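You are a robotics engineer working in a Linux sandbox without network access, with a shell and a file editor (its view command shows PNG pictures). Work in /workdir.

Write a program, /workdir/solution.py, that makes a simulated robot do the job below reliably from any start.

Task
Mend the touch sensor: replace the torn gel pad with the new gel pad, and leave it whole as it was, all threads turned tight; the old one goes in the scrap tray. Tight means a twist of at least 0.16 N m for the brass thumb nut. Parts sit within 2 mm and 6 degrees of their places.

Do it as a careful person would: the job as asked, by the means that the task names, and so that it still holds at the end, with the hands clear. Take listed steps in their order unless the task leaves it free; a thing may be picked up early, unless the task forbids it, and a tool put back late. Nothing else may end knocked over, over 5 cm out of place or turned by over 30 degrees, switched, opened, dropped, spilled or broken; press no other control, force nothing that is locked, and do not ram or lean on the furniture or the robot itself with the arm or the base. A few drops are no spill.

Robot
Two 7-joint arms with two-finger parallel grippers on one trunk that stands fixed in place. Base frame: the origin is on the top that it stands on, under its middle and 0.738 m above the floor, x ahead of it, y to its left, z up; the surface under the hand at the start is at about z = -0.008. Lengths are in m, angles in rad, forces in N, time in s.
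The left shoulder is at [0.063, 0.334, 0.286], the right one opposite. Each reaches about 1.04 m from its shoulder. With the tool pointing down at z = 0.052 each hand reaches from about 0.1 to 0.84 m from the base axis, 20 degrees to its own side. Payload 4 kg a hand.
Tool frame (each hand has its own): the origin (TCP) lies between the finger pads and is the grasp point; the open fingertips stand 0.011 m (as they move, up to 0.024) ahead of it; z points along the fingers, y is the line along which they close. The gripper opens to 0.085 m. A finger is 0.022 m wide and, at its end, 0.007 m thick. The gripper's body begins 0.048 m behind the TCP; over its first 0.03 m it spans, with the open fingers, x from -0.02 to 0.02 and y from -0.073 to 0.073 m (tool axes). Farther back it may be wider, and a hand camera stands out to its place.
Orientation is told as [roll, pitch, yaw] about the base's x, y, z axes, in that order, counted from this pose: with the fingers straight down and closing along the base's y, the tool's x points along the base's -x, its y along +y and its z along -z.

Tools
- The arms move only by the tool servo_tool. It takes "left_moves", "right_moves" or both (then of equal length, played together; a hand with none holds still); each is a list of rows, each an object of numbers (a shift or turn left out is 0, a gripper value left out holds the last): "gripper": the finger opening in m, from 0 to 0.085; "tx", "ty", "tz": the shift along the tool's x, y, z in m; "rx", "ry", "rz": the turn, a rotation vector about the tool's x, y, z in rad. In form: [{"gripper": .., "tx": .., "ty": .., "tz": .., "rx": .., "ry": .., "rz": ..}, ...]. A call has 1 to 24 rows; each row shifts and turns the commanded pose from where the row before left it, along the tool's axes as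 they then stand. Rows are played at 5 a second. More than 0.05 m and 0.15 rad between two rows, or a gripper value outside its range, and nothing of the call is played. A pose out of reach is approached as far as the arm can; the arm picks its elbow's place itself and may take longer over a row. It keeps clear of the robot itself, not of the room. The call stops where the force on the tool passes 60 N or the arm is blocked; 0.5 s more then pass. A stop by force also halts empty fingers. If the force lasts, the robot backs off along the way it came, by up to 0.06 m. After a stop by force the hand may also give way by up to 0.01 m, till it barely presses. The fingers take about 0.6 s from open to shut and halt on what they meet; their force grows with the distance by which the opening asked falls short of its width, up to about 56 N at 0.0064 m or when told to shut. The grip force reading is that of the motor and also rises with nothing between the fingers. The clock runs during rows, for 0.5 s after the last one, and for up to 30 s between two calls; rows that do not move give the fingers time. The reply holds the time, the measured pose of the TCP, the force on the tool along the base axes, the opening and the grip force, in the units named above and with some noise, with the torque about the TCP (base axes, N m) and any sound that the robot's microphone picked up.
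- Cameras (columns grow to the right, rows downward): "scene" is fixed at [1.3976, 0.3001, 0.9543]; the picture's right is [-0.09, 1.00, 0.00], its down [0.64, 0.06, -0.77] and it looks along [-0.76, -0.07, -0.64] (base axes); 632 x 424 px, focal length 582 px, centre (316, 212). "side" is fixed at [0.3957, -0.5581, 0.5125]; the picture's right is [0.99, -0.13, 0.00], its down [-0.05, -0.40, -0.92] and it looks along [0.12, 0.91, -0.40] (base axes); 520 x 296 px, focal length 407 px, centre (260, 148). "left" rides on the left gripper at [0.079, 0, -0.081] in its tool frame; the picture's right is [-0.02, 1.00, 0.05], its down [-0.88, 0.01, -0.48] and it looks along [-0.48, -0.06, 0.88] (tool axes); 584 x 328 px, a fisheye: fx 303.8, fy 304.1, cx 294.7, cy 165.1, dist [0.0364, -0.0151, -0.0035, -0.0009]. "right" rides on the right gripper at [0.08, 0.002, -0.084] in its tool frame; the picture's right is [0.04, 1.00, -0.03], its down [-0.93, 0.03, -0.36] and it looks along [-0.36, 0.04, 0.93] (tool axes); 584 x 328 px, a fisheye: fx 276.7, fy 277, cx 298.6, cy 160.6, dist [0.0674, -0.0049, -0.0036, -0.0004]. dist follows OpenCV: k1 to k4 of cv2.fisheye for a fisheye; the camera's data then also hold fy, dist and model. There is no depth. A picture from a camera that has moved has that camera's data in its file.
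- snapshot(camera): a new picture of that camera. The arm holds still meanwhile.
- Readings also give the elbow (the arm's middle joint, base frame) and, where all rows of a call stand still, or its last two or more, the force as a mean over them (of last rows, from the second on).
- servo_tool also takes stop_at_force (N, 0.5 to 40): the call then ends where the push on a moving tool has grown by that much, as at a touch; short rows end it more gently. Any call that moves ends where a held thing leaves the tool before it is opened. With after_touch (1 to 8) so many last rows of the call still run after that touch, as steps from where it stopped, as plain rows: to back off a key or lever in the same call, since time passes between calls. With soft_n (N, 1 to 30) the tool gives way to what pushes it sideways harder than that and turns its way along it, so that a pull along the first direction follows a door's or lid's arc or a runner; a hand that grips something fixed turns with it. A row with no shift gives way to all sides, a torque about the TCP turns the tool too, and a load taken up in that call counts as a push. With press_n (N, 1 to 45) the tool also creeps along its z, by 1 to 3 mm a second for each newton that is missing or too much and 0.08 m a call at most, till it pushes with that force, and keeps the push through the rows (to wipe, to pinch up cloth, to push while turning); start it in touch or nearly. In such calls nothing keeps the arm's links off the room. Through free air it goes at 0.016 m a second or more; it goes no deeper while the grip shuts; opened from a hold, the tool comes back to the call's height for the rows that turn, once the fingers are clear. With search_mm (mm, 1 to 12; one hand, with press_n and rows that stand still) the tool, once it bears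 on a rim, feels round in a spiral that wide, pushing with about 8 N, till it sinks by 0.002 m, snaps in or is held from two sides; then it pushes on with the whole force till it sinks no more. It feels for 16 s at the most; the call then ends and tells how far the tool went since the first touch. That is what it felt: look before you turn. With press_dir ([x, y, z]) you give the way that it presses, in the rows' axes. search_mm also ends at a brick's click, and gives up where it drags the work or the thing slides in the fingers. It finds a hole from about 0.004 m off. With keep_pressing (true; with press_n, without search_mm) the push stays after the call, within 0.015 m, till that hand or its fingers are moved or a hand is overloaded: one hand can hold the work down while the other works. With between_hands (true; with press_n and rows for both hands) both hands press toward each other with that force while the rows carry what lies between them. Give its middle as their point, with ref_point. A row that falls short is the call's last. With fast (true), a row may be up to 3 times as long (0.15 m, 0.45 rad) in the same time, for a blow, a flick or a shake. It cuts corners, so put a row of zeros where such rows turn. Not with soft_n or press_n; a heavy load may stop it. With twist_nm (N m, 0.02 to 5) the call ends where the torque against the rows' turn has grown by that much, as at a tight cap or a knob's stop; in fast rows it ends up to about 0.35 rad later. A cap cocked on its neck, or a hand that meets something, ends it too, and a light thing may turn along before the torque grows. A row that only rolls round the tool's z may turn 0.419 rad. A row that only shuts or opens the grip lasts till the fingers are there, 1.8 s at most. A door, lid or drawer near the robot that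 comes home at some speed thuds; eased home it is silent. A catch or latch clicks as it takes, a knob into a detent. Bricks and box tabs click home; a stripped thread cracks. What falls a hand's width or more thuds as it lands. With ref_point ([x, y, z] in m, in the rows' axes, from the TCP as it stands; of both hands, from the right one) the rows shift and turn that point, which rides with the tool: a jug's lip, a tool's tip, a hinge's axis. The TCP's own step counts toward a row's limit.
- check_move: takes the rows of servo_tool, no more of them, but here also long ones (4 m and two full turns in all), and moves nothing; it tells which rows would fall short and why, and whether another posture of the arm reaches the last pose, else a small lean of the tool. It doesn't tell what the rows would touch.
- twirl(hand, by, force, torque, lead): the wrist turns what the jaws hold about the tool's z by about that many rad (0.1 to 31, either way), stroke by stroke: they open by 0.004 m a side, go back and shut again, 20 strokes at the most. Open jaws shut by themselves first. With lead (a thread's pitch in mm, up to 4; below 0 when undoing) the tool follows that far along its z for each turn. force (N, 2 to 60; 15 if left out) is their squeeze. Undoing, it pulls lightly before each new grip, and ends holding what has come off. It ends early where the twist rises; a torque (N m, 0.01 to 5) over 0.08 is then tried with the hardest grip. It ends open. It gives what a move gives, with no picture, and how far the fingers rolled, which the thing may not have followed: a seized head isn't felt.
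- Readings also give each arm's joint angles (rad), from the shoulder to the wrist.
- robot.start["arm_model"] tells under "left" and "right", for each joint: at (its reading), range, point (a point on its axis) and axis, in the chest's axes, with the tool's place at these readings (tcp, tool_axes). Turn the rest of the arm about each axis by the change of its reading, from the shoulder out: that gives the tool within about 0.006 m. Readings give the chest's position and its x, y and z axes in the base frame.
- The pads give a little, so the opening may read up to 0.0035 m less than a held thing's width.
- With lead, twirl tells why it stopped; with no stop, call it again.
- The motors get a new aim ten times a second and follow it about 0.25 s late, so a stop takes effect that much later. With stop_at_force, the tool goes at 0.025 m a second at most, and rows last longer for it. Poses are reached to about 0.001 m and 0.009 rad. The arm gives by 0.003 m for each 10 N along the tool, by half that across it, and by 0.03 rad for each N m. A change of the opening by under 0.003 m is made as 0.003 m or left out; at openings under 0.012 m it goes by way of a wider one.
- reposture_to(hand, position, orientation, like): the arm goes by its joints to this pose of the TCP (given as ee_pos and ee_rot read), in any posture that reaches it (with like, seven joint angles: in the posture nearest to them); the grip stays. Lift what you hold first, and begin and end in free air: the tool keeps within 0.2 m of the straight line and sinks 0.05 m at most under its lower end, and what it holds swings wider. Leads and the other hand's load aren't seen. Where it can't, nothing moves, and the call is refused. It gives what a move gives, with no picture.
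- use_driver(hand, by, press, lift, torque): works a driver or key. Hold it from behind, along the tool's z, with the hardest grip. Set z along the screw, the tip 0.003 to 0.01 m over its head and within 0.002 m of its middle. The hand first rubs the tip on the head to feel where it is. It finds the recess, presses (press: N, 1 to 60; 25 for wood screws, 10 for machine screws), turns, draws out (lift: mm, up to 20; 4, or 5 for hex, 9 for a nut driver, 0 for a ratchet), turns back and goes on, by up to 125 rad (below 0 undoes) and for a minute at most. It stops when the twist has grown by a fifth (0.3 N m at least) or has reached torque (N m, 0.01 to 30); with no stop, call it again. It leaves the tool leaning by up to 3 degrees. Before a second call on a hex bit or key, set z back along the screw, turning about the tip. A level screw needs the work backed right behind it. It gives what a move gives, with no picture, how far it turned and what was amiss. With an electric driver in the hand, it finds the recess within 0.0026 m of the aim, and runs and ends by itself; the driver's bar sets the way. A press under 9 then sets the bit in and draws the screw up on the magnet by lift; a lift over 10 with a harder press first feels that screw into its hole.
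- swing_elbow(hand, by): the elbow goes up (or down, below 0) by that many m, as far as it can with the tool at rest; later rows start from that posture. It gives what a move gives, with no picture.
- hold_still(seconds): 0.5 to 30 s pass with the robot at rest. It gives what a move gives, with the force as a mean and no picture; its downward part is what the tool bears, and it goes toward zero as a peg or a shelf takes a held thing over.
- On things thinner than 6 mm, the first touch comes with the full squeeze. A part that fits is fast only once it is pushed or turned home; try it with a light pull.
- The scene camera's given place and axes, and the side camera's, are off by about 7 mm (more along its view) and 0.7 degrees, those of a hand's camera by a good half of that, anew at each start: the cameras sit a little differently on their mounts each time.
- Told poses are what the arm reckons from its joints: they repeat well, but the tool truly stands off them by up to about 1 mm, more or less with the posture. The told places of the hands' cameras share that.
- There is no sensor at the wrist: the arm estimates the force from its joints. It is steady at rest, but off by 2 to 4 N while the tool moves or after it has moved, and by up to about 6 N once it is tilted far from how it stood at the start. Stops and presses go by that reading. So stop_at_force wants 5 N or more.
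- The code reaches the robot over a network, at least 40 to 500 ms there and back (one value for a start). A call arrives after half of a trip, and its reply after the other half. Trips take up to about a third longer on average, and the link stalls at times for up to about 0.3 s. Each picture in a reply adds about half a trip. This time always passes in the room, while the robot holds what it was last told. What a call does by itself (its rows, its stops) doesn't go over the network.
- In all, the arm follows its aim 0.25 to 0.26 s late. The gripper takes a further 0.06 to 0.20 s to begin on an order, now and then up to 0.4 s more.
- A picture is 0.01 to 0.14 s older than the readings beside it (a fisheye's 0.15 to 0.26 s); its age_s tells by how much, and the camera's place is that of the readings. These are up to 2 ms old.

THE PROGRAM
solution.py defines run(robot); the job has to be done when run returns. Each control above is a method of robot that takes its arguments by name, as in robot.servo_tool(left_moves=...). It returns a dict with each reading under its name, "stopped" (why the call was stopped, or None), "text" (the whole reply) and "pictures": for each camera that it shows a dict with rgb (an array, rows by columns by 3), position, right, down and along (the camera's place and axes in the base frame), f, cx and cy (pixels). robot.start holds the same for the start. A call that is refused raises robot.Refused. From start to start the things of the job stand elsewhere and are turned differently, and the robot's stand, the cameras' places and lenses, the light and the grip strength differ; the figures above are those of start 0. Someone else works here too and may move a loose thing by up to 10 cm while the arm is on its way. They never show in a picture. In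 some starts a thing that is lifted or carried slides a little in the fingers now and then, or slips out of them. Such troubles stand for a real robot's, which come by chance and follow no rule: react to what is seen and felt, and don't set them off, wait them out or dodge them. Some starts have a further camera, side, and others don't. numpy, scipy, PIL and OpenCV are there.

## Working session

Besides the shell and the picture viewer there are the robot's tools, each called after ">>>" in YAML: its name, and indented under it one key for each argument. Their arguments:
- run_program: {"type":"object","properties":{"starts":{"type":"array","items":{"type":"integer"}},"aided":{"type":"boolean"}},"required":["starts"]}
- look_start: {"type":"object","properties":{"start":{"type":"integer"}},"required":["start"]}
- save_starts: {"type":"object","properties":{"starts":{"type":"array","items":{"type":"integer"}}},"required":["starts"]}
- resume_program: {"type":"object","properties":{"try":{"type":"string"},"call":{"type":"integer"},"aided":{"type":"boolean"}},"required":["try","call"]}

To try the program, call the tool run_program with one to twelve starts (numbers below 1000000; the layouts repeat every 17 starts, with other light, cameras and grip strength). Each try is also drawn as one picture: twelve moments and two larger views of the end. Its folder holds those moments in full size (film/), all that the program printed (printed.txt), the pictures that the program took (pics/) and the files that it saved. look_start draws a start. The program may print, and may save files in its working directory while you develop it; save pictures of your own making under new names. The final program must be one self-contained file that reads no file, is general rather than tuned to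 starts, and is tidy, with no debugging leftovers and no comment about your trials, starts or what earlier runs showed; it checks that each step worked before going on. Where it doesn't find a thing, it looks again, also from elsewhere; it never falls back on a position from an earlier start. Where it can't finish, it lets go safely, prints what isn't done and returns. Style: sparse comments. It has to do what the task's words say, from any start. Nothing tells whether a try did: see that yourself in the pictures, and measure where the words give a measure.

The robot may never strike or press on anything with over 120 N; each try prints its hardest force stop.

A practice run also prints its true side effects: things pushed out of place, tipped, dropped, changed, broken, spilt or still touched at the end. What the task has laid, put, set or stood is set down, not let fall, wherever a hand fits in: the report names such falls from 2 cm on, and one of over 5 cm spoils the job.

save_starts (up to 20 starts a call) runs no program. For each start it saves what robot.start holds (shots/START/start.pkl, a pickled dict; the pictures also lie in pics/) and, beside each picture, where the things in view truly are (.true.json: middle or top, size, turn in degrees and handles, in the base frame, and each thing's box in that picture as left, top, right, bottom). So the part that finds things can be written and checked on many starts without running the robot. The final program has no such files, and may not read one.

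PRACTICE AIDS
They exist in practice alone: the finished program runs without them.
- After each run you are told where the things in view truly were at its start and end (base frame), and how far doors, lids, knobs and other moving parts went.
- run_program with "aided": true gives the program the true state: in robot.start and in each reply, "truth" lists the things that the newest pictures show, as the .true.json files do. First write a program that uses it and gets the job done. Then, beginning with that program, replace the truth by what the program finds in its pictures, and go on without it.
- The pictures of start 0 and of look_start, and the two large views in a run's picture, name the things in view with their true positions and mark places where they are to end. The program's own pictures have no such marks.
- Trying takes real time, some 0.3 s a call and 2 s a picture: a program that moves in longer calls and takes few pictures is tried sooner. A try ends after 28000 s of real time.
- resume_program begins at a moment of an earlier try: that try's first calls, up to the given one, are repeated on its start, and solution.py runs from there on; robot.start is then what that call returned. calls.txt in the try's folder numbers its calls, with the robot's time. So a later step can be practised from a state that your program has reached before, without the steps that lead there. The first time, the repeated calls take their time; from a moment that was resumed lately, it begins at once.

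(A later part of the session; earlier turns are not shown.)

```bash
cd /workdir && cat src/g_bench.py
```

```text
# ---------------------------------------------------------------- the bench: what is where, and ways across it

class Bench:
    def __init__(self, robot):
        self.robot = robot
        self.arms = [Arm(robot, "left"), Arm(robot, "right")]
        self.arm = self.table = self.tray = self.held = self.grasp = None
        self.base, self.hood = Part("base", "base"), Part("dust hood", "hood")
        self.nuts = [Part("first thumb nut", "nut"), Part("second thumb nut", "nut")]
        self.plate, self.ring = Part("clamp plate", "plate"), Part("light ring", "ring")
        self.torn, self.new = Part("torn gel pad", "pad"), Part("new gel pad", "pad")
        self.parts = [self.base, self.hood, *self.nuts, self.plate, self.ring, self.torn, self.new]
        self.sights, self.shunned = [], []

    @property
    def ground(self):
        return self.base.pose[2, 3]

    def solids(self, without=None):
        found = [solid for part in self.parts if part.pose is not None and part not in (without, self.held)
                 for solid in part.solids()]
        return found + (tray_solids(*self.tray) if self.tray else [])

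    def hand_points(self, poses, gap):
        points = np.vstack([Arm.BEHIND_HAND, *(lattice(b, 0.012) for b in hand_boxes(gap))])
        return np.vstack([apply(T, points) for T in poses])

    def moving_points(self, poses, gap):
        load = [apply(T @ inv(self.grasp.pose), self.held.body) for T in poses if self.held]
        return np.vstack([self.hand_points(poses, gap), *load])

    def hazard(self, points):
        return self.table.read(self.table.hazard, points) if self.table else np.full(len(points), TALLEST)

    def route(self, goal, gap):
        """Up, across and down to the goal, as low as is clear."""
        start = self.arm.aim
        if apart(start, goal) < 0.006 and turn_between(start, goal) < 0.1:
            return [at_height(start, max(start[2, 3], goal[2, 3])), goal]
        way = self.arm.sweep(at_height(start, 0), at_height(goal, 0))
        points = self.moving_points(way, max(gap, self.arm.gap))
        below = np.maximum(tops(points, grown(self.solids(), (0.015, 0.015, 0))), self.hazard(points))
        unforeseen = TALLEST_LOOSE - 0.015 if apart(start, goal) > 0.06 else 0.01
        height = max((np.maximum(below, unforeseen) - points[:, 2]).max() + 0.02, min(start[2, 3], goal[2, 3]))
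        heights = np.linspace(max(height, start[2, 3]), max(height, goal[2, 3]), len(way))
        return [*(raised(T, z) for T, z in zip(way, heights)), goal]

    def risk(self, pose, gap):
        points = self.hand_points([pose], gap)
        return max(0, (self.hazard(points) - points[:, 2]).max())

    def clear_poses(self, options, gap, without=None, margin=0.0):
        """The (cost, tool pose) options that meet no known thing, the best first; nearing the unknown costs extra."""
        solids = grown(self.solids(without), (3 * MM, 3 * MM, 0))

        def extra(pose):
            low = raised(pose, -margin)
            points, risk = self.hand_points([low], gap), self.risk(low, gap)
            below = np.maximum(tops(points, solids), self.ground if self.table else -1)
            return np.inf if (points[:, 2] < below - MM).any() or margin and risk else 20 * np.ceil(risk / 0.015)

        return best_first(options, extra)

    def attainable(self, options, gap, without=None, margin=0.0):
        """Those of the clear poses that the arm can get to."""
        for _, pose in itertools.islice(self.clear_poses(options, gap, without, margin), 30):
            if self.arm.can_follow(self.route(pose, gap)):
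                note(self.risk(pose, gap) > 0 and ("   risk", self.risk(pose, gap)))
                yield pose

    def in_reach(self, poses):
        return [(0, pose) for pose in poses if np.isfinite(self.arm.strain(pose))]

    def go(self, goal, gap=None):
        arm = self.arm
        way = self.route(goal, gap or arm.gap)[:-1]
        while len(way) > 2 and abs(arm.twist(goal) - arm.twist(arm.aim)) + 4 * apart(goal, arm.aim) > 1:
            arm.move(*way[:8], gap=gap)
            arm.raise_elbow()
            way = way[8:] or way[-1:]
        lowest = self.moving_points([goal], gap or arm.gap)[:, 2].min()
        wary = min(max(self.risk(goal, gap or arm.gap), TALLEST_LOOSE - lowest), way[-1][2, 3] - goal[2, 3])
        arm.move(*way, raised(goal, wary), gap=gap, rest=2)
        if wary > MM and arm.move(goal, step=5 * MM, rest=2, touch=10):
            raise self.bumped()

    def bumped(self):
        """The hand met something: keep off that place, and look for the loose things anew."""
        self.shunned.append((level(self.arm.pose[:3, 3]), box(0.05, 0.05, -MM, 0)))
        for part in self.parts:
            part.strayed |= part.pose is not None and part is not self.torn and not part.seated
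        return Trouble("something is in the hand's way")

    def look(self, point, distance, twist, lean=0.35, aside=0.0):
        """A picture of a place from about that distance and side, or None."""
        arm = self.arm
        gap = None if self.held else 0.085
        if not self.held:
            arm.untangle()
        back = frame(-apply(arm.mount, np.array([aside, -0.12, 1]) * distance))
        poses = [raised(tool(point, arm.bearing(point) + np.pi + twist + turn, lean + nod) @ back, higher)
                 for higher, nod, turn in itertools.product((0, 0.06, 0.13), (0, 0.25, -0.35, -0.7), (0, -0.5, 0.5))]
        for pose in itertools.islice(self.attainable(self.in_reach(poses), gap or arm.gap, margin=0.02), 3):
            try:
                self.go(pose, gap)
                return arm.view()
            except Trouble:
                if self.held:
                    raise
        return None

    def looks(self, point, distance, *angles):
        return filter(None, (self.look(point, distance, *np.atleast_1d(angle)) for angle in angles))

    # ------------------------------------------------------------ the sensor

    def place_of(self, part):
        side = 2 * self.nuts.index(part) - 1 if part.kind == "nut" else 0
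        return side * STUD_X, 0, part.drawing.get("seat", 0)

    def add_sights(self, views):
        shown = [self.hood] if self.hood.seated else [self.plate, *self.nuts]
        for view, part in itertools.product(views, [self.base, *shown]):
            others = [] if part is self.hood else grown(self.solids(part), (0, 0, -MM))
            self.sights.append((view, part, self.place_of(part), others))

    def set_sensor(self, pose, scale):
        for part in self.parts:
            built_in = part is not self.new and part.pose is part.seat
            part.resize(scale)
            part.seat = pose @ frame(np.array(self.place_of(part)) * scale * MM)
            if built_in:
                part.pose = part.seat

    def fit_sensor(self, free, reaches):
        pose = fit(self.sights, self.base.pose, free, reaches)
        self.set_sensor(pose, self.base.scale)
        scores = [agreement(view, part, part.seat, others) for view, part, _, others in self.sights]
        note("sensor", pose[:3, 3], np.degrees(yaw_of(pose)), self.base.scale, self.arm.fix[:3, 3], turn_of(self.arm.fix), np.round(scores, 2))
        return np.mean(scores)

    def rough_places(self):
        yield from hood_places([View(p) for p in self.robot.start["pictures"].values()])[:2]
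        for arm in self.arms:
            arm.stow()
        cameras = self.robot.start["pictures"]
        yield from hood_places([View(self.robot.snapshot(camera=c)["pictures"][c]) for c in cameras])[:3]

    def use(self, arm):
        for other in self.arms:
            if other is not arm:
                other.stow()
        if arm is not self.arm or arm.stowed:
            arm.unstow()
        self.arm = arm

    def find_sensor(self):
        """Find the closed sensor from high up; gives the pictures."""
        for place in self.rough_places():
            self.use(min(self.arms, key=lambda arm: abs(norm((place - arm.shoulder)[:2]) - 0.45)))
            views = list(self.looks(place, 0.37, 0, (-1.1, 0.35, 0.25), (1.1, 0.35, 0.25)))
            for view in views:
                outline_seen = footprint(view, "orange", 0.043, 0.093, (0.095, 0.055), (0.145, 0.095))
                if outline_seen is None:
                    continue
                self.arm.fix[:], self.sights = np.eye(4), []
                self.set_sensor(at_height(outline_seen[0], -0.005), outline_seen[1][0] / 0.119)
                self.add_sights([view])
                self.fit_sensor(FLAT + (2,) + SCALE, (10, 6, 4))
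                self.sights = []
                self.add_sights(views)
                if self.fit_sensor(FLAT + (2,) + SCALE + MOUNT, (16, 12, 8, 5, 3, 2, 2)) > 0.6:
                    return views
        raise Trouble("the sensor was not found")

    def touch_table(self):
        """The table's height where the shut fingers meet it."""
        arm = self.arm
        spots = [(cost, spot @ tool(UP * (tip_reach(0) + 0.03), 0)) for cost, spot in self.free_spots(self.nuts[0])]
        poses = [(cost + arm.strain(T), T) for cost, T in spots]
        for pose in itertools.islice(self.attainable(poses, 0, margin=0.03), 0, 12, 4):
            self.go(pose, 0.0)
            arm.move(raised(pose, -0.023), step=0.005, touch=10)
            touched = arm.touch_down(raised(pose, -0.03), step=MM, early=-1)
            height = arm.pose[2, 3] - tip_reach(0)
            note("table", height, self.ground)
            if touched and abs(height - self.ground) < 5 * MM:
                return height
        raise Trouble("the table was not felt where it was seen")

    def measure_studs(self):
        first = len(self.sights)
        self.add_sights(self.looks(self.plate.pose[:3, 3], 0.17, (-1.2, 0), (0, 0), (1.2, 0)))
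        self.fit_sensor(FLAT + SCALE + MOUNT, (4, 3, 2, 2))
        self.sights = [sight for sight in self.sights[first:] if sight[1] is not self.base]
        if not self.sights or self.fit_sensor(FLAT, (3, 2, 2)) < 0.5:
            raise Trouble("the clamp plate and its nuts were not seen under the hood")

    def survey(self):
        """Pictures from several sides and a touch fix the sensor's pose and size, and the camera's mount."""
        self.table = self.tray = None
        views = self.find_sensor()
        self.spot_tray(views)
        self.table = Table(views, self.base.pose, self.solids())
        self.add_sights(self.looks(apply(self.hood.pose, (0, 0, 0.02)), 0.22,
                                   (1.3, -0.1), (0, 0.35, 0.5), (0, 0.35, -0.5), (-1.3, -0.1)))
        self.fit_sensor(FLAT + (2,) + SCALE + MOUNT, (8, 5, 3, 2, 2))
        self.set_sensor(at_height(self.base.pose, self.touch_table()), self.base.scale)
        self.fit_sensor(FLAT + SCALE + MOUNT, (5, 3, 2, 2))
        self.find(self.new, self.base.pose[:3, 3], views)
        if not self.spot_tray(views):
            self.find_tray()
        views += self.looks(self.tray[0][:3, 3], 0.45, 0.9, -0.6)
        self.table = Table(views, self.base.pose, self.solids())
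        note(dump(self, views))

    # ------------------------------------------------------------ loose things

    def free_spots(self, part):
        table = self.table
        standing = [np.zeros(3), *(arm.shoulder * [1, 1, 0] for arm in self.arms)]
        solids = self.solids(part) + (grown(self.new.solids(), 0.03) if part is self.hood else [])
        free = table.mask & (tops(table.grid, grown(solids + self.shunned, table.CELL)) < -0.5)
        for foot in standing:
            free &= norm(table.grid - foot) > 0.1
        room = ndimage.distance_transform_edt(free) * table.CELL
        # The top certainly spans what stands on it.
        known = np.vstack([standing, *(apply(T, corners(b)) for T, b in self.solids())])
        span = cv2.convexHull(np.float32(known[:, :2]))
        centres = table.grid[::3, ::3][room[::3, ::3] > 0.025] * [1, 1, 0] + self.ground * UP
        loose = [solid for solid in solids if apart(solid[0], self.base.pose) > 0.05]
        loose = tops(table.grid, grown(loose, min(0.026, part.size[1] / 2))) > -0.5
        passing = table.read(loose * 1.0, np.linspace(self.base.pose[:3, 3], centres, 20)).mean(0)
        beyond = np.array([max(0, -cv2.pointPolygonTest(span, tuple(map(float, c[:2])), True)) for c in centres])
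        reach = norm((centres - self.arm.shoulder)[:, :2])
        costs = ((4 + 8 * passing) * norm(centres - self.base.pose[:3, 3]) + 10 * beyond
                 + 12 * np.maximum(0, 0.1 - table.read(table.inside, centres))
                 + 30 * np.maximum(0, abs(reach - 0.46) - 0.14))
        rim, ranks, spots = lattice(box(*part.size[:2] / 2, 0, 0), 0.015), 2 ** np.arange(10) - 1, []
        for yaw in yaw_of(self.base.pose) + all_round(8):
            margin = table.read(room, centres[:, None] + apply(level((0, 0, 0), yaw), rim)).min(1)
            total = costs + 100 * np.maximum(0, 0.032 - margin) + 100 * (margin < 0.015)
            total += 30 * np.maximum(0, 0.13 - margin) * part.toppled
            spots += [(total[k], level(centres[k], yaw)) for k in np.argsort(total).take(ranks, mode="clip") if total[k] < 100]
        return spots

    def scan(self, centre, distance):
        """Pictures of a place from several sides, then of the table around it."""
        yield from self.looks(centre, distance, 0, 1.2)
        yield from self.looks(centre, 0.45, -1.2, 0)
        for bearing in all_round(6):
            point = apply(level(centre, bearing), (0.27, 0, 0))
            if self.table.read(self.table.outside, point[None])[0] < 0.08:
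                yield from self.looks(point, 0.4, 0)

    def spot_tray(self, views):
        for view in views:
            tray = footprint(view, "yellow", self.ground + 0.004, self.ground + 0.026, (0.11, 0.08), (0.19, 0.14))
            if tray:
                self.tray = tray
                note("tray", tray[0][:3, 3], np.degrees(yaw_of(tray[0])), tray[1])
                return True
        return False

    def find_tray(self):
        if not self.spot_tray(self.scan((self.tray[0] if self.tray else self.base.pose)[:3, 3], 0.36)):
            raise Trouble("the scrap tray was not found")

    def fallen(self, view, part, pixel, heights):
        """Rough poses of the part, lying anyhow near that pixel on things of those heights."""
        others, (upright, *tilted) = self.solids(part), part.postures()
        ways = [*itertools.product(heights, tilted), *((z + dz, upright) for z in heights for dz in (0, 0.012, 0.024))]
        found = []
        for z, posture in ways:
            rise = apply(posture, part.middle)[2]
            found += search(view, part, view.on_plane(pixel, z + rise) - rise * UP, posture, 0.035, others, 3)
        return cheapest(found)[:10]

    def support(self, part, pose):
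        return max(self.ground, *tops(apply(pose, part.face), self.solids(part)))

    def deck(self, part):
        """The height of the sensor's top as it is built up now."""
        return tops(apply(self.base.pose, [(0, 0.021, 0)]), self.solids(part))[0]

    def likeliest(self, views, part, poses):
        """(cost, pose) of those poses that the views bear out; it costs more to float or be sunk into something."""
        others, found = self.solids(part), []
        for pose in poses:
            score = min(agreement(view, part, pose, others) for view in views)
            body = apply(pose, part.body)
            air = (body[:, 2] - np.maximum(tops(body, grown(others, (-2 * MM, -2 * MM, 0))), self.ground)).min()
            doubt = 0.04 * (tilt_of(pose) > 0.3)
            if doubt or apart(pose, part.seat) > 3 * MM:
                doubt += np.clip((abs(air) - MM) * (40 if len(views) > 1 else 5), 0, 0.2)
            if (score > 0.5 and body[:, 2].min() > self.ground - (0.006 if len(views) > 1 else 0.03)
                    and min(least_agreement(view, part, pose, others) for view in views) > 0.35):
                found.append((doubt - score, pose))
        note("   likeliest", len(views), part.name, [(round(-s, 2), apply(T, part.middle), round(np.degrees(tilt_of(T)))) for s, T in sorted(found, key=lambda i: i[0])[:3]])
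        return found

    def sightings(self, view, part, centre):
        """(cost, pose) for the ways in which the part may be lying in this picture."""
        others = self.solids(part)
        found = search(view, part, [*centre[:2], self.ground], np.eye(4), 0.75 * view.eye[2], others, 12)
        poses = [fit_part([view], part, T, others) for _, T in found if self.could_lie(part, T)]
        alike = [s for s in others if part.colour in ("pale", "metal") or apart(s[0], self.base.pose) > 0.01]
        rough = self.fallen(view, part, view.project(self.plate.seat[:3, 3]), [self.deck(part)])
        for pixel in self.table.patches(view, part, grown(alike, 2 * MM))[:3]:
            rough += self.fallen(view, part, pixel, [self.ground])
        poses += [fit_part([view], part, T, others, free=FREE) for T in (part.seat, *rough) if self.could_lie(part, T)]
        return self.likeliest([view], part, poses)

    def could_lie(self, part, pose):
        """Amid bare table, not inside the sensor, and not where its twin is."""
        middle, face = apply(pose, part.middle), apply(pose, part.face)
        around = middle + np.array(circle(norm(part.size[:2]) / 2 / MM + 22, 0))[:, :3] * MM
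        others = [other for other in self.parts if other is not part and other.pose is not None]
        sensor = [solid for other in others if other.seated for solid in other.solids()]
        twins = [apply(other.pose, other.middle) for other in others if other.kind == part.kind]
        return ((self.table.read(self.table.outside, around) < 0.004).mean() > 0.35
                and (tops(face, sensor) < face[:, 2] + 0.003).mean() > 0.7
                and all(norm(middle[:2] - twin[:2]) > 0.012 for twin in twins))

    def confirm(self, part, pose):
        """Take a close look from two sides, and if the part is there or near by, keep its pose."""
        others, middle = self.solids(part), apply(pose, part.middle)
        views, rough, heights = [], [pose], [self.ground]
        if apart(pose, self.base.pose) < 0.1:
            rough += [part.seat]
            heights += [self.ground + self.base.boxes[0, 1, 2], self.deck(part)]
        for view in self.looks(middle, 0.2, (-0.7, 0.05), (0.7, 0.05)):
            views.append(view)
            rough += self.fallen(view, part, view.project(middle), heights)
            poses = (fit_part(views, part, T, others, free=FREE, reaches=(4, 3, 2, 2)) for T in rough)
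            poses = [T for T in poses if self.could_lie(part, T) and self.right_one(view, part, T)]
            poses = cheapest(self.likeliest(views, part, poses))
            if not poses:
                return False
        if not views:
            return False
        pose = self.levelled(views, part, poses[0])
        if part.pose is not None and np.trace((inv(part.pose) @ pose)[:2, :2]) < 0:
            pose = pose @ level((0, 0, 0), np.pi)
        part.pose, part.strayed = pose, False
        note("   confirm", part.name, pose[:3, 3], np.degrees([yaw_of(pose), tilt_of(pose)]))
        return True

    def levelled(self, views, part, pose):
        """The pose laid on its nearest face, at the height of its seat or support if near, where the views allow."""
        others = self.solids(part)

        def score(T):
            return min(agreement(view, part, T, others) for view in views)

        if part.kind == "nut":
            pose = pose @ level((0, 0, 0), np.arctan2(pose[2, 1], pose[2, 0]))
        up = pose[2, :3]
        face, angle = np.sign(up) * (abs(up) == abs(up).max()), np.arccos(min(1, abs(up).max()))
        if angle * part.size[0] > 0.01:
            return pose
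        laid = pose @ frame(part.middle, np.cross(face, up) / np.sinc(angle / np.pi)) @ frame(-part.middle)
        foot = apply(laid, part.body)[:, 2].min()
        heights = (part.seat[2, 3], 2 * MM), (self.support(part, laid), 4 * MM), (foot, MM)
        fits = (fit_part(views, part, raised(laid, z - foot), others) for z, slack in heights if abs(z - foot) < slack)
        return next((T for T in fits if score(T) > score(pose) - 0.15), pose)

    def right_one(self, view, part, pose):
        if part.kind == "pad" and tilt_of(pose) < 0.5 and shows_tear(view, part, pose) != (part is self.torn):
            return False
        return looks_like(view, part, pose, self.solids(part))

    def find(self, part, centre, views=()):
        tried = []
        for batch in itertools.chain([views], zip(self.scan(centre, 0.3))):
            before = len(tried)
            for pose in cheapest(item for view in batch for item in self.sightings(view, part, centre)):
                near = [apart(pose, other) < 0.025 for other in tried]
                if len(tried) < before + 2 and sum(near) < 2 and not any(near[before:]):
                    if self.confirm(part, pose):
                        return
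                    tried.append(pose)
        raise Lost(f"the {part.name} was not found")

    def take_stock(self):
        for part in self.parts:
            if part.strayed and not self.confirm(part, part.pose):
                self.find(part, part.pose[:3, 3])
```

```bash
cd /workdir && head -c 29000 src/h_job.py
```

```text
# ---------------------------------------------------------------- the repair

class Repair(Bench):
    PLAY, BITE = 0.014, 0.011
    TIGHT = 0.26

    def __init__(self, robot):
        super().__init__(robot)
        self.failed_grasps = []

    def tool_poses(self, goals, grasp):
        """The tool's (cost, pose) for each (cost, pose) of a part in that grasp, if in reach and above the table."""
        hand = self.hand_points([grasp.pose], grasp.width + self.PLAY)
        poses = ((cost + self.arm.strain(goal @ grasp.pose), goal @ grasp.pose) for cost, goal in goals
                 if (hand @ goal[2, :3]).min() + goal[2, 3] > self.ground - MM)
        return [(cost, pose) for cost, pose in poses if np.isfinite(cost)]

    def destination(self, part, goals, grasp):
        return next(self.attainable(self.tool_poses(goals, grasp), grasp.width + self.PLAY, part), None)

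    def plan(self, part, goals):
        """A grasp that serves both where the part lies and at one of the goals, or None."""
        turns = all_round(24)[:12] if part.kind == "nut" else [0]
        alike, options = [(0, part.pose @ level((0, 0, 0), turn)) for turn in turns], []
        to_seat = any(apart(goal, part.seat) < MM for _, goal in goals)

        def tried(pose):
            return sum(apart(pose, T) < 0.012 and turn_between(pose, T) < 0.3 for T in self.failed_grasps)

        def hindrance(option):
            grasp, *ends = option
            best = (next(self.clear_poses(end, grasp.width + self.PLAY, part), [np.inf])[0] for end in ends)
            return sum(best) - sum(map(least_cost, ends))

        for grasp in part.grasps(to_turn=part.on_stud or part.kind == "nut" and to_seat):
            here = [(cost + 4 * tried(pose), pose) for cost, pose in self.tool_poses(alike, grasp)]
            there = here and self.tool_poses(goals, grasp)
            if there:
                options.append((grasp.cost + least_cost(here) + least_cost(there), (grasp, here, there)))
        for _, (grasp, here, _) in itertools.islice(best_first(options, hindrance), 30):
            pose = next(self.attainable(here, grasp.width + self.PLAY, part), None)
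            if pose is not None and self.destination(part, goals, grasp) is not None:
                part.pose = pose @ inv(grasp.pose)
                return grasp
        return None

    # ------------------------------------------------------------ goals

    def laid(self, part, spots):
        if not part.toppled:
            return spots
        return [(cost, spot @ posture @ level((0, 0, 0), turn))
                for posture in part.postures() for turn in all_round(2) for cost, spot in spots]

    def table_spots(self, part):
        """A toppled part that the wrist cannot right in one go is best laid with its top away from the shoulder."""
        def awkwardness(pose):
            away = (pose[:3, 3] - self.arm.shoulder)[:2]
            return 50 * tilt_of(pose) + (tilt_of(pose) > 0.8) * (40 - 3 * pose[:2, 2] @ away / norm(away))

        return [(cost + awkwardness(pose), pose) for cost, pose in self.laid(part, self.free_spots(part))]

    def tray_spots(self, part):
        pose, size = self.tray
        return self.laid(part, [(20 * abs(x), pose @ level((x, 0, 0), yaw))
                                for x in (0, -size[0] / 6, size[0] / 6) for yaw in all_round(12)])

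    def seats(self, part):
        """None for a part that lies askew: it is laid flat first."""
        as_it_was = part.kind not in ("nut", "pad")
        return [(2.5 * turn * as_it_was, part.seat @ level((0, 0, 0), turn))
                for turn in all_round(12 if part.kind == "nut" else 2) if part.flat]

    def set_aside(self, part):
        return part.flat and part.pose[2, 3] < self.ground + 0.03 and apart(part.pose, self.base.pose) > 0.05

    def in_tray(self, part):
        pose, size = self.tray
        points = apply(inv(pose) @ part.pose, part.body)
        return (np.abs(points[:, :2]) < size / 2).all() and points[:, 2].min() < 0.006

    def installed(self, part):
        return part.seated and (part.fastened or part.kind not in ("nut", "hood"))

    # ------------------------------------------------------------ handling

    @property
    def carried(self):
        return self.arm.pose @ inv(self.grasp.pose)

    def inspect(self, part, grasp):
        """Look at a part that lies flat from just above that grasp, and correct its pose."""
        if not part.flat:
            return
        gap, others = min(0.085, grasp.width + 0.03), self.solids(part)
        stations = (raised(part.pose @ grasp.pose, dz) for dz in (0.06, 0.045, 0.08, 0.03))
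        above = next(self.attainable(self.in_reach(stations), gap), None)
        part.strayed = True
        if above is None:
            raise Trouble("there is no room to look at it")
        self.go(above, gap)
        view = self.arm.view()
        poses = [fit_part([view], part, part.pose, others, free=(2,) if part.on_stud else FLAT, reaches=reaches)
                 for reaches in ((3, 2, 2), (8, 5, 3, 2), (16, 10, 5, 3, 2))]
        scores = [agreement(view, part, pose, others) - 0.03 * k for k, pose in enumerate(poses)]
        pose = poses[np.argmax(scores)]
        note("inspect", part.name, np.round(scores, 2), pose[:3, 3], np.round((inv(part.pose) @ pose)[:3, 3] / MM, 1), round(np.degrees(yaw_of(inv(part.pose) @ pose)), 1))
        if max(scores) < 0.65 or not self.right_one(view, part, pose):
            raise Trouble("it is not seen where it should be")
        part.pose, part.strayed = pose, False

    def holds(self, grasp):
        return self.arm.squeeze > 8 and abs(self.arm.gap - grasp.width) < 3 * MM

    def pick(self, part, grasp):
        arm, screwed, pose = self.arm, part.on_stud, part.pose @ grasp.pose
        if screwed:
            pose = self.over_stud(part, yaw_of(pose), 5.5 * MM)
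        along_pads = UP - pose[2, 1] * pose[:3, 1]
        self.go(frame(0.04 * along_pads) @ pose, grasp.width + self.PLAY)
        part.strayed, part.fastened = True, False
        self.failed_grasps.append(pose)
        if arm.touch_down(pose, step=5 * MM, beyond=0) and arm.pose[2, 3] > pose[2, 3] + 2 * MM:
            raise self.bumped()
        if screwed:
            self.unscrew(part)
        arm.grip(grasp.width - self.BITE)
        note("   grip", arm.gap, arm.squeeze, grasp.width, np.round((inv(pose) @ arm.pose)[:3, 3] / MM, 1), "twist", round(arm.twist(pose), 2), round(lean_of(pose), 2), round(slant_of(pose), 2), np.round(grasp.pose[:3, 3] / MM))
        if not self.holds(grasp):
            raise Trouble("the fingers missed it")
        self.failed_grasps.clear()
        in_hand = inv(grasp.pose)
        if not screwed:
            in_hand[[0, 2], 3] = (inv(arm.pose) @ part.pose)[[0, 2], 3]
        self.held, self.grasp = part, grasp._replace(pose=inv(in_hand))

    def lift(self):
        if apart(self.arm.pose, self.base.pose) > 0.06:
            self.arm.move(raised(self.arm.aim, 0.03), step=0.01)
        elif not self.arm.pull_up(0.03, tries=4):
            raise Trouble("it is stuck")

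    def carry(self, goals, hover):
        """Take the held part to above the best of the goals; gives the tool's pose at the goal."""
        pose = self.destination(self.held, goals, self.grasp)
        if pose is None:
            raise Trouble("its place is out of reach")
        self.go(raised(pose, hover))
        return pose

    def release(self, pose):
        """Let go of the part, which has come to rest with the tool near that pose."""
        part, arm, self.held = self.held, self.arm, None
        part.pose = pose @ inv(self.grasp.pose)
        part.pose[:2, 3] = self.carried[:2, 3]
        arm.grip(self.grasp.width + self.PLAY)
        arm.move(raised(arm.aim, 0.03), step=0.01)

    def set_down(self, pose):
        if not self.arm.touch_down(pose):
            raise Trouble("nothing bears it there")
        if self.arm.pose[2, 3] > pose[2, 3] + 6.5 * MM and self.sits_well():
            raise self.bumped()
        self.release(pose)

    def put_aside(self, part):
        self.lift()
        self.set_down(self.carry(self.table_spots(part), 0.025))

    def put_in_tray(self, part):
        self.lift()
        pose = self.carry(self.tray_spots(part), 0.04)
        if not tray_shown(self.arm.view(), *self.tray, grown(part.solids(self.carried), 0.005)):
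            self.find_tray()
            pose = self.carry(self.tray_spots(part), 0.04)
        self.set_down(pose)

    def sits_well(self):
        """Whether the held part is seen to lie in the fingers as it was taken, or only a little lower."""
        arm, part, others = self.arm, self.held, self.solids()
        view, start = arm.view(), self.carried
        if part.kind == "nut":
            start = start @ level((0, 0, 0), yaw_of(self.grasp.pose))
        poses = [fit_part([view], part, start, others, free=(0, 2), reaches=reaches)
                 for reaches in ((3, 2, 2), (8, 5, 3, 2), (20, 12, 6, 3, 2))]
        scores = [agreement(view, part, pose, others) - 0.04 * k for k, pose in enumerate(poses)]
        aside, _, up = (inv(start) @ poses[np.argmax(scores)])[:3, 3]
        note("   in hand", np.round(scores, 2), round(aside / MM, 1), round(up / MM, 1))
        sag = 3 * MM if part.kind in ("nut", "pad") else part.proud
        return self.holds(self.grasp) and max(scores) > 0.45 and abs(aside) < 3 * MM and -up < sag

    def put_on_seat(self, part):
        arm = self.arm
        self.lift()
        stud_top = tops(self.nuts[0].seat[None, :3, 3], self.solids())[0]
        pose = self.carry(self.seats(part), stud_top + 0.015 - part.seat[2, 3])
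        if not self.sits_well():
            raise Trouble("it lies badly in the fingers")
        arm.snapped = False
        doubtful = part.proud - 2.2 * MM * (part.kind == "nut")
        arm.touch_down(pose, step=1.5 * MM, early=doubtful)
        before = np.inf
        while pose[2, 3] + doubtful < arm.pose[2, 3] < before - 1.5 * MM:
            before = arm.pose[2, 3]
            arm.press(12, search_mm=3)
        if arm.pose[2, 3] > pose[2, 3] + part.proud:
            raise Trouble("it did not go on")
        if part.kind == "nut":
            return self.screw_on(part, pose)
        if part is self.hood:
            self.snap_on(part)
        self.release(pose)

    def snap_on(self, hood):
        arm = self.arm
        for force in (20, 34, 45):
            arm.press(force)
            if arm.snapped:
                break
        else:
            arm.servo([{"tz": 0.5 * MM}] * 5 + [{"tz": 0.0}] * 3)
        arm.press(3)
        hood.fastened = arm.snapped

    # ------------------------------------------------------------ the nuts

    def over_stud(self, nut, yaw, tips):
        """The tool's pose with the fingertips that high over the plate, where they pass over the gel."""
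        return tool(nut.seat[:3, 3] + UP * (tips + tip_reach(nut.size[0])), yaw)

    def unscrew(self, nut):
        arm = self.arm
        for k in range(8):
            arm.twirl(by=-31.0, lead=-1.0, force=30 if k < 4 else 60)
            if "come off" in arm.stopped:
                return
            if "nothing" in arm.stopped:
                break
            if k or arm.stopped:
                # At the end of its thread the nut may want a firmer pull than the twirl gives.
                arm.grip(nut.size[0] - self.BITE)
                if arm.pull_up(4 * MM, tries=1):
                    return
                arm.grip(nut.size[0] + 0.01)
                arm.forget_aim(strained=True)
            arm.move(self.over_stud(nut, yaw_of(arm.pose), 5.5 * MM))
        raise Trouble("it did not come off its stud")

    def screw_on(self, nut, pose):
        arm = self.arm
        self.held, nut.pose = None, pose @ inv(self.grasp.pose)
        for k in range(8):
            arm.twirl(by=12.5 if k else 5.0, lead=1.0, torque=self.TIGHT, force=30)
            nut.fastened = "twist" in arm.stopped
            if arm.stopped:
                break
            arm.move(self.over_stud(nut, yaw_of(arm.pose), 7.5 * MM))
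        arm.grip(nut.size[0] + self.PLAY)
        arm.move(raised(arm.aim, 0.03), step=0.01)

    # ------------------------------------------------------------ the steps

    def free_hand(self):
        """Set down whatever is still held, and rise."""
        arm, part = self.arm, self.held
        if not self.table:
            return
        for _ in range(3):
            if self.held and arm.squeeze > 8:
                with suppress(Trouble):
                    return self.put_aside(part)
        if self.held and arm.squeeze > 8:
            arm.touch_down(at_height(arm.aim, self.ground), step=3 * MM, beyond=0)
            self.release(arm.pose)
        if self.held:
            pose, self.held = self.carried, None
            part.pose = level([*pose[:2, 3], self.support(part, pose)], yaw_of(pose))
        arm.grip(arm.gap + self.PLAY)
        arm.move(raised(arm.aim, 0.04), step=0.01)

    def bring(self, part, goals, put, done):
        """Move the part, until it has been set down and is seen to be where it belongs."""
        note("=== bring", part.name, put.__name__)
        placed = False
        for _ in range(14):
            try:
                self.take_stock()
                if placed and done(part):
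                    return
                self.arm.untangle()
                grasp, way = self.plan(part, goals(part)), put
                if grasp is None:
                    grasp, way = self.plan(part, self.table_spots(part)), self.put_aside
                if grasp is None:
                    raise Lost(f"the {part.name} cannot be grasped where it lies")
                self.inspect(part, grasp)
                placed = False
                self.pick(part, grasp)
                way(part)
                placed = True
                self.inspect(part, self.grasp)
                part.strayed |= not done(part)
            except (Trouble, self.robot.Refused) as trouble:
                print(f"{part.name}: {trouble}")
                self.free_hand()
        raise Lost(f"the {part.name} could not be brought to its place")

    def take_off(self, part):
        self.bring(part, self.table_spots, self.put_aside, self.set_aside)

    def scrap(self, part):
        self.find_tray()
        self.bring(part, self.tray_spots, self.put_in_tray, self.in_tray)
        self.find_tray()
        if not self.in_tray(part):
            part.strayed = True
            raise Trouble("the tray has been moved")

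    def install(self, part):
        self.bring(part, self.seats, self.put_on_seat, self.installed)

    def steps(self):
        clamp = [*self.nuts, self.plate, self.ring]
        yield "find the sensor, the new pad and the tray", self.survey
        yield "take off the dust hood", self.take_off, self.hood
        yield "find the studs", self.measure_studs
        for part in clamp:
            yield f"take off the {part.name}", self.take_off, part
        yield "put the torn gel pad in the scrap tray", self.scrap, self.torn
        for part in (self.new, *clamp[::-1], self.hood):
            yield f"fit the {part.name}", self.install, part

    def persist(self, name, step, *parts):
        for _ in range(3):
            try:
                return step(*parts)
            except (Trouble, self.robot.Refused) as trouble:
                print(f"Trying to {name}: {trouble}")
                self.free_hand()
        raise Lost(f"it was not possible to {name}")


def run(robot):
    job = Repair(robot)
    steps = list(job.steps())
    try:
        while steps:
            job.persist(*steps[0])
            steps.pop(0)
        print("The sensor is mended, and the torn pad is in the scrap tray.")
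    except (Lost, Trouble, robot.Refused) as reason:
        print(f"Stopped: {reason}. Not done: {'; '.join(step[0] for step in steps)}.")
    try:
        job.free_hand()
    except (Trouble, robot.Refused) as reason:
        print(f"The hand could not be drawn back: {reason}.")
```

```bash
cd /workdir && tail -c +29001 src/h_job.py
```

```text
(no output)
```

```bash
cd /workdir && ls; ls dev; cat dev/util.py; cat dev/tail.py; cat dev/build.py; cat dev/drop1.py dev/drop3.py; cat dev/ed.py
```

```text
dev
pics
runs
shots
solution.py
src
start0
build.py
calls.py
drop1.py
drop2.py
drop3.py
drops.py
e1.py
e2.py
e3.py
ed.py
lint.py
m1.py
m2.py
m3.py
m4.py
m5.py
mkslip.py
mont.py
moved.py
nutcalls.py
only_survey.py
s1
show.py
slips.py
stats.py
t1.py
t10.py
t11.py
t12.py
t13.py
t14.py
t2.py
t3.py
t4.py
t5.py
t6.py
t7.py
t8.py
t9.py
tables.py
tail.py
util.py
x1.py
x2.py
x3.py
x4.py
x5.py
x6.py
xlib.py
import json,glob,sys,os,pickle,time
import numpy as np
from PIL import Image
np.set_printoptions(precision=4,suppress=True,linewidth=200)
for f in sorted(glob.glob('/workdir/src/*.py')): exec(compile(open(f).read(),f,'exec'))
def loadpic(f):
    p=json.load(open(f[:-4]+'.json')); p['rgb']=np.array(Image.open(f).convert('RGB')); return p
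def tile(ims,n,out='/tmp/a.png'):
    h=max(i.shape[0] for i in ims); w=max(i.shape[1] for i in ims)
    W=np.zeros((h*((len(ims)+n-1)//n),w*n,3),np.uint8)
    for k,i in enumerate(ims):
        if i.ndim==2: i=np.dstack([i]*3)
        W[h*(k//n):h*(k//n)+i.shape[0],w*(k%n):w*(k%n)+i.shape[1]]=np.clip(i,0,255)
    Image.fromarray(W).save(out)
def draw(view,items,zoom=2,crop=None):
    im=cv2.resize(view.rgb.astype(np.uint8),None,fx=zoom,fy=zoom,interpolation=cv2.INTER_CUBIC); allp=[]
    for part,pose,others in items:
        i,px,n=outline(view,part,pose,others); allp.append(px)
        for p in px: cv2.circle(im,tuple(np.round(((p+0.5)*zoom-0.5)*16).astype(int)),12,(255,0,255),-1,cv2.LINE_AA,4)
    if crop:
        c=(view.project(items[0][1][:3,3])*zoom).astype(int)
        x=int(np.clip(c[0]-crop//2,0,im.shape[1]-crop)); y=int(np.clip(c[1]-crop//2,0,max(0,im.shape[0]-crop))); im=im[y:y+crop,x:x+crop]
    return im
class FakeArm:
    def __init__(s,start,hand):
        s.fix=np.eye(4); s.gap=0.085
        T=frame(start[hand+'_ee_pos'],Rotation.from_euler('xyz',start[hand+'_ee_rot']).as_rotvec())@FINGERS_DOWN
        s.mount=inv(T)@View(start['pictures'][hand]).told
    def view(s,f,gap=0.085):
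        p=loadpic(f); s.pose=View(p).told@inv(s.mount); s.gap=gap; v=View(p,s); v.tool=s.pose; return v
def truth(s):
    T={}
    for f in glob.glob(f'/workdir/shots/{s%17}/pics/*.true.json'):
        for t in json.load(open(f))['things']:
            if 'centre' in t: T[t['name']]=t
    return T

QUIET=[False]
def note(*a):
    if len(a)==1 and not isinstance(a[0],str):
        if not a[0]: return
        a=a[0]
    if not QUIET[0]: print(" ".join(("%.4f"%x if isinstance(x,float) else str(x)) for x in a).replace("np.float64","").replace("array","").replace("\n"," | "))
def dump(*a): pass
class End(Exception): pass
def unpack(d):
    d=dict(d); d['pictures']={c:{**p,'rgb':cv2.imdecode(np.frombuffer(p['png'],np.uint8),1)} for c,p in d['pictures'].items()}; return d
class Replay:
    class Refused(Exception): pass
    def __init__(s,run,stop=10**9):
        s.calls=pickle.load(open(f'/workdir/runs/{run}/rec.pkl','rb')); s.start=unpack(s.calls[0][2]); s.n=0; s.stop=stop
    def __getattr__(s,name):
        def call(**k):
            s.n+=1
            if s.n>=len(s.calls) or s.n>s.stop or s.calls[s.n][0]!=name: raise End(f'{s.n} {name}')
            return unpack(s.calls[s.n][2])
        return call
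def recorded(run):
    """job (nothing done yet), {call: view}, truth"""
    r=Replay(run); job=Repair(r); views={}; T={}
    for n,(name,k,d) in enumerate(r.calls):
        for t in d.get('truth') or []:
            if 'centre' in t: T.setdefault(t['name'],t)
        if name=='snapshot' and k['camera'] in('left','right'):
            job.arm=job.arms[k['camera']=='right']; v=views[n]=View(unpack(d)['pictures'][k['camera']],job.arm); v.tool=job.arm.pose; v.gap=job.arm.gap; v.truth=[t for t in d.get('truth') or [] if 'centre' in t]
        elif 'left_ee_pos' in d:
            for a in job.arms: a.read(d)
    return job,views,T
def replay(run,stop=10**9,quiet=True):
    """re-run the present program on a recording; gives the job"""
    jobs=[]; old=Repair.__init__
    def init(s,r): old(s,r); jobs.append(s)
    Repair.__init__=init; QUIET[0]=quiet
    try: globals()['run'](Replay(run,stop))
    except End as e: print('replay ended',e)
    Repair.__init__=old; QUIET[0]=False
    return jobs[0]


# ---- development harness
import time as _time, pickle as _pickle, traceback as _tb, builtins as _bi
np.set_printoptions(precision=4, suppress=True, linewidth=250)
_T0 = _time.time(); _LIMIT = 2600; _LOG = []; _REC = [None]
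def note(*a):
    if len(a) == 1 and not isinstance(a[0], str):
        if not a[0]: return
        a = a[0]
    r = _REC[0]
    _LOG.append((f"[{r.n:3d} {r.t:6.1f}] " if r else "") + " ".join(("%.4f" % x if isinstance(x, float) else str(x)) for x in a).replace("\n", " | ").replace("np.float64", "").replace("array", ""))
def print(*a):
    note("!!", *a); _bi.print(*a)
def dump(job, views):
    g = job.table.grid; acc = np.zeros((*g.shape[:2], 3)); n = np.zeros(g.shape[:2])
    for v in views:
        s = v.sees(g); acc += colours_at(v, v.project(g)) * s[..., None]; n += s
    im = acc / np.maximum(n, 1)[..., None]; im[job.table.mask, 2] += 80
    cv2.imwrite("table.png", np.uint8(np.clip(im, 0, 255))[::-1, :, ::-1])
class _Rec:
    def __init__(s, robot):
        s.r, s.n, s.t, s.calls = robot, 0, 0.0, []
        s.start, s.Refused = robot.start, robot.Refused
        s.keep("start", {}, robot.start)
    def keep(s, name, k, d):
        d = dict(d); d["pictures"] = {c: {**{a: b for a, b in p.items() if a != "rgb"}, "png": cv2.imencode(".png", np.asarray(p["rgb"], np.uint8))[1].tobytes()} for c, p in (d.get("pictures") or {}).items()}
        s.calls.append((name, k, d))
    def __getattr__(s, name):
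        def call(**k):
            if _time.time() - _T0 > _LIMIT: raise RuntimeError("out of time")
            d = getattr(s.r, name)(**k); s.n += 1; s.t = d.get("t", s.t); s.keep(name, k, d)
            if "heard" in d.get("text", ""): note("   HEARD", d["text"].split("heard")[-1][:40])
            return d
        return call
_run = run
def run(robot):
    r = _REC[0] = _Rec(robot)
    try: _run(r)
    except Exception: print(_tb.format_exc()[-900:])
    _bi.print("wall", round(_time.time() - _T0))
    open("log.txt", "w").write("\n".join(_LOG) + "\n"); _pickle.dump(r.calls, open("rec.pkl", "wb"))
import glob,sys,re
s=''.join(open(f).read() for f in sorted(glob.glob('/workdir/src/*.py')))
if 'final' in sys.argv:
    s=''.join(l for l in s.splitlines(True) if not l.lstrip().startswith('note('))
else:
    s+=open('/workdir/dev/tail.py').read()
    for f in sys.argv[1:]: s+=open(f).read()
compile(s,'solution.py','exec')
open('/workdir/solution.py','w').write(s); print(len(s.splitlines()),'lines')


# ---- dev only: drop each part once on its way, and take pictures of where it lands
class _Drop:
    def __init__(s, r):
        s.r, s.start, s.Refused, s.armed = r, r.start, r.Refused, False
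        s.rng = np.random.default_rng(int(np.asarray(r.start["pictures"]["scene"]["rgb"]).sum()))
    def __getattr__(s, name):
        return getattr(s.r, name)
    def servo_tool(s, **k):
        key = next(a for a in k if "moves" in a); rows = k[key]
        side = np.cumsum([np.hypot(r.get("tx", 0), r.get("ty", 0)) for r in rows])
        if not s.armed or side[-1] < 0.03 or s.job.held is None:
            return s.r.servo_tool(**k)
        if s.at > side[-1]:
            s.at -= side[-1]
            if len(rows) > 14: return s.r.servo_tool(**k)
            s.at = side[-1] * s.rng.uniform(0.3, 1)
        i = int(np.searchsorted(side, s.at)); w = float(s.job.grasp.width)
        rows = [dict(r) for r in rows[:i + 3]]; rows[i]["gripper"] = w + 0.008
        s.armed = False; note("DROP at row", i, round(float(side[i]), 3))
        s.r.servo_tool(**{key: rows})
        d = dict(s.r.servo_tool(**{key: [{"gripper": w - 0.011}]})); d["stopped"] = "the held thing left the tool (test)"
        return d
    def arm(s):
        s.armed, s.at = True, s.rng.uniform(0.0, 0.15)


def _truth(robot, name):
    for _, _, d in robot.calls[::-1]:
        t = [(t["centre"], t["tilt"]) for t in d.get("truth") or [] if t["name"] == name and "centre" in t]
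        if t: return t
def _run(robot):
    d = _Drop(robot); job = d.job = Repair(d)
    job.survey(); job.take_off(job.hood); job.measure_studs(); job.take_off(job.nuts[0])
    def drop(part):
        job.lift(); d.arm(); d.at = d.rng.uniform(0.01, 0.07)
        job.carry(job.seats(part), 0.045)
        d.armed = False
        raise Trouble("not dropped")
    dead = set()
    for part in [job.nuts[0], job.new] * 4:
        if part in dead or _time.time() - _T0 > 1700: continue
        note("=== drop", part.name)
        name = "brass thumb nut" if part.kind == "nut" else part.name
        try:
            try:
                job.take_stock(); job.arm.untangle()
                grasp = job.plan(part, job.seats(part)); job.inspect(part, grasp); job.pick(part, grasp); drop(part)
            except Trouble as e:
                print(e); job.free_hand()
            job.take_stock()
            print("LANDED", part.name, apply(part.pose, part.middle), round(np.degrees(tilt_of(part.pose))), _truth(robot, name))
            job.take_off(part)
            print("RECOVERED", part.name, _truth(robot, name))
        except Lost as e:
            print("LOST", e, _truth(robot, name)); dead.add(part); part.strayed = False; job.free_hand()
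class F:
    def __init__(s,n): s.p='/workdir/src/'+n; s.s=open(s.p).read()
    def r(s,a,b):
        assert s.s.count(a)==1,(s.s.count(a),a); s.s=s.s.replace(a,b); s.w(); return s
    def cut(s,a,b,new=''):
        i=s.s.index(a); j=s.s.index(b,i+1); old=s.s[i:j]; s.s=s.s[:i]+new+s.s[j:]; s.w(); return old
    def w(s): open(s.p,'w').write(s.s)
```

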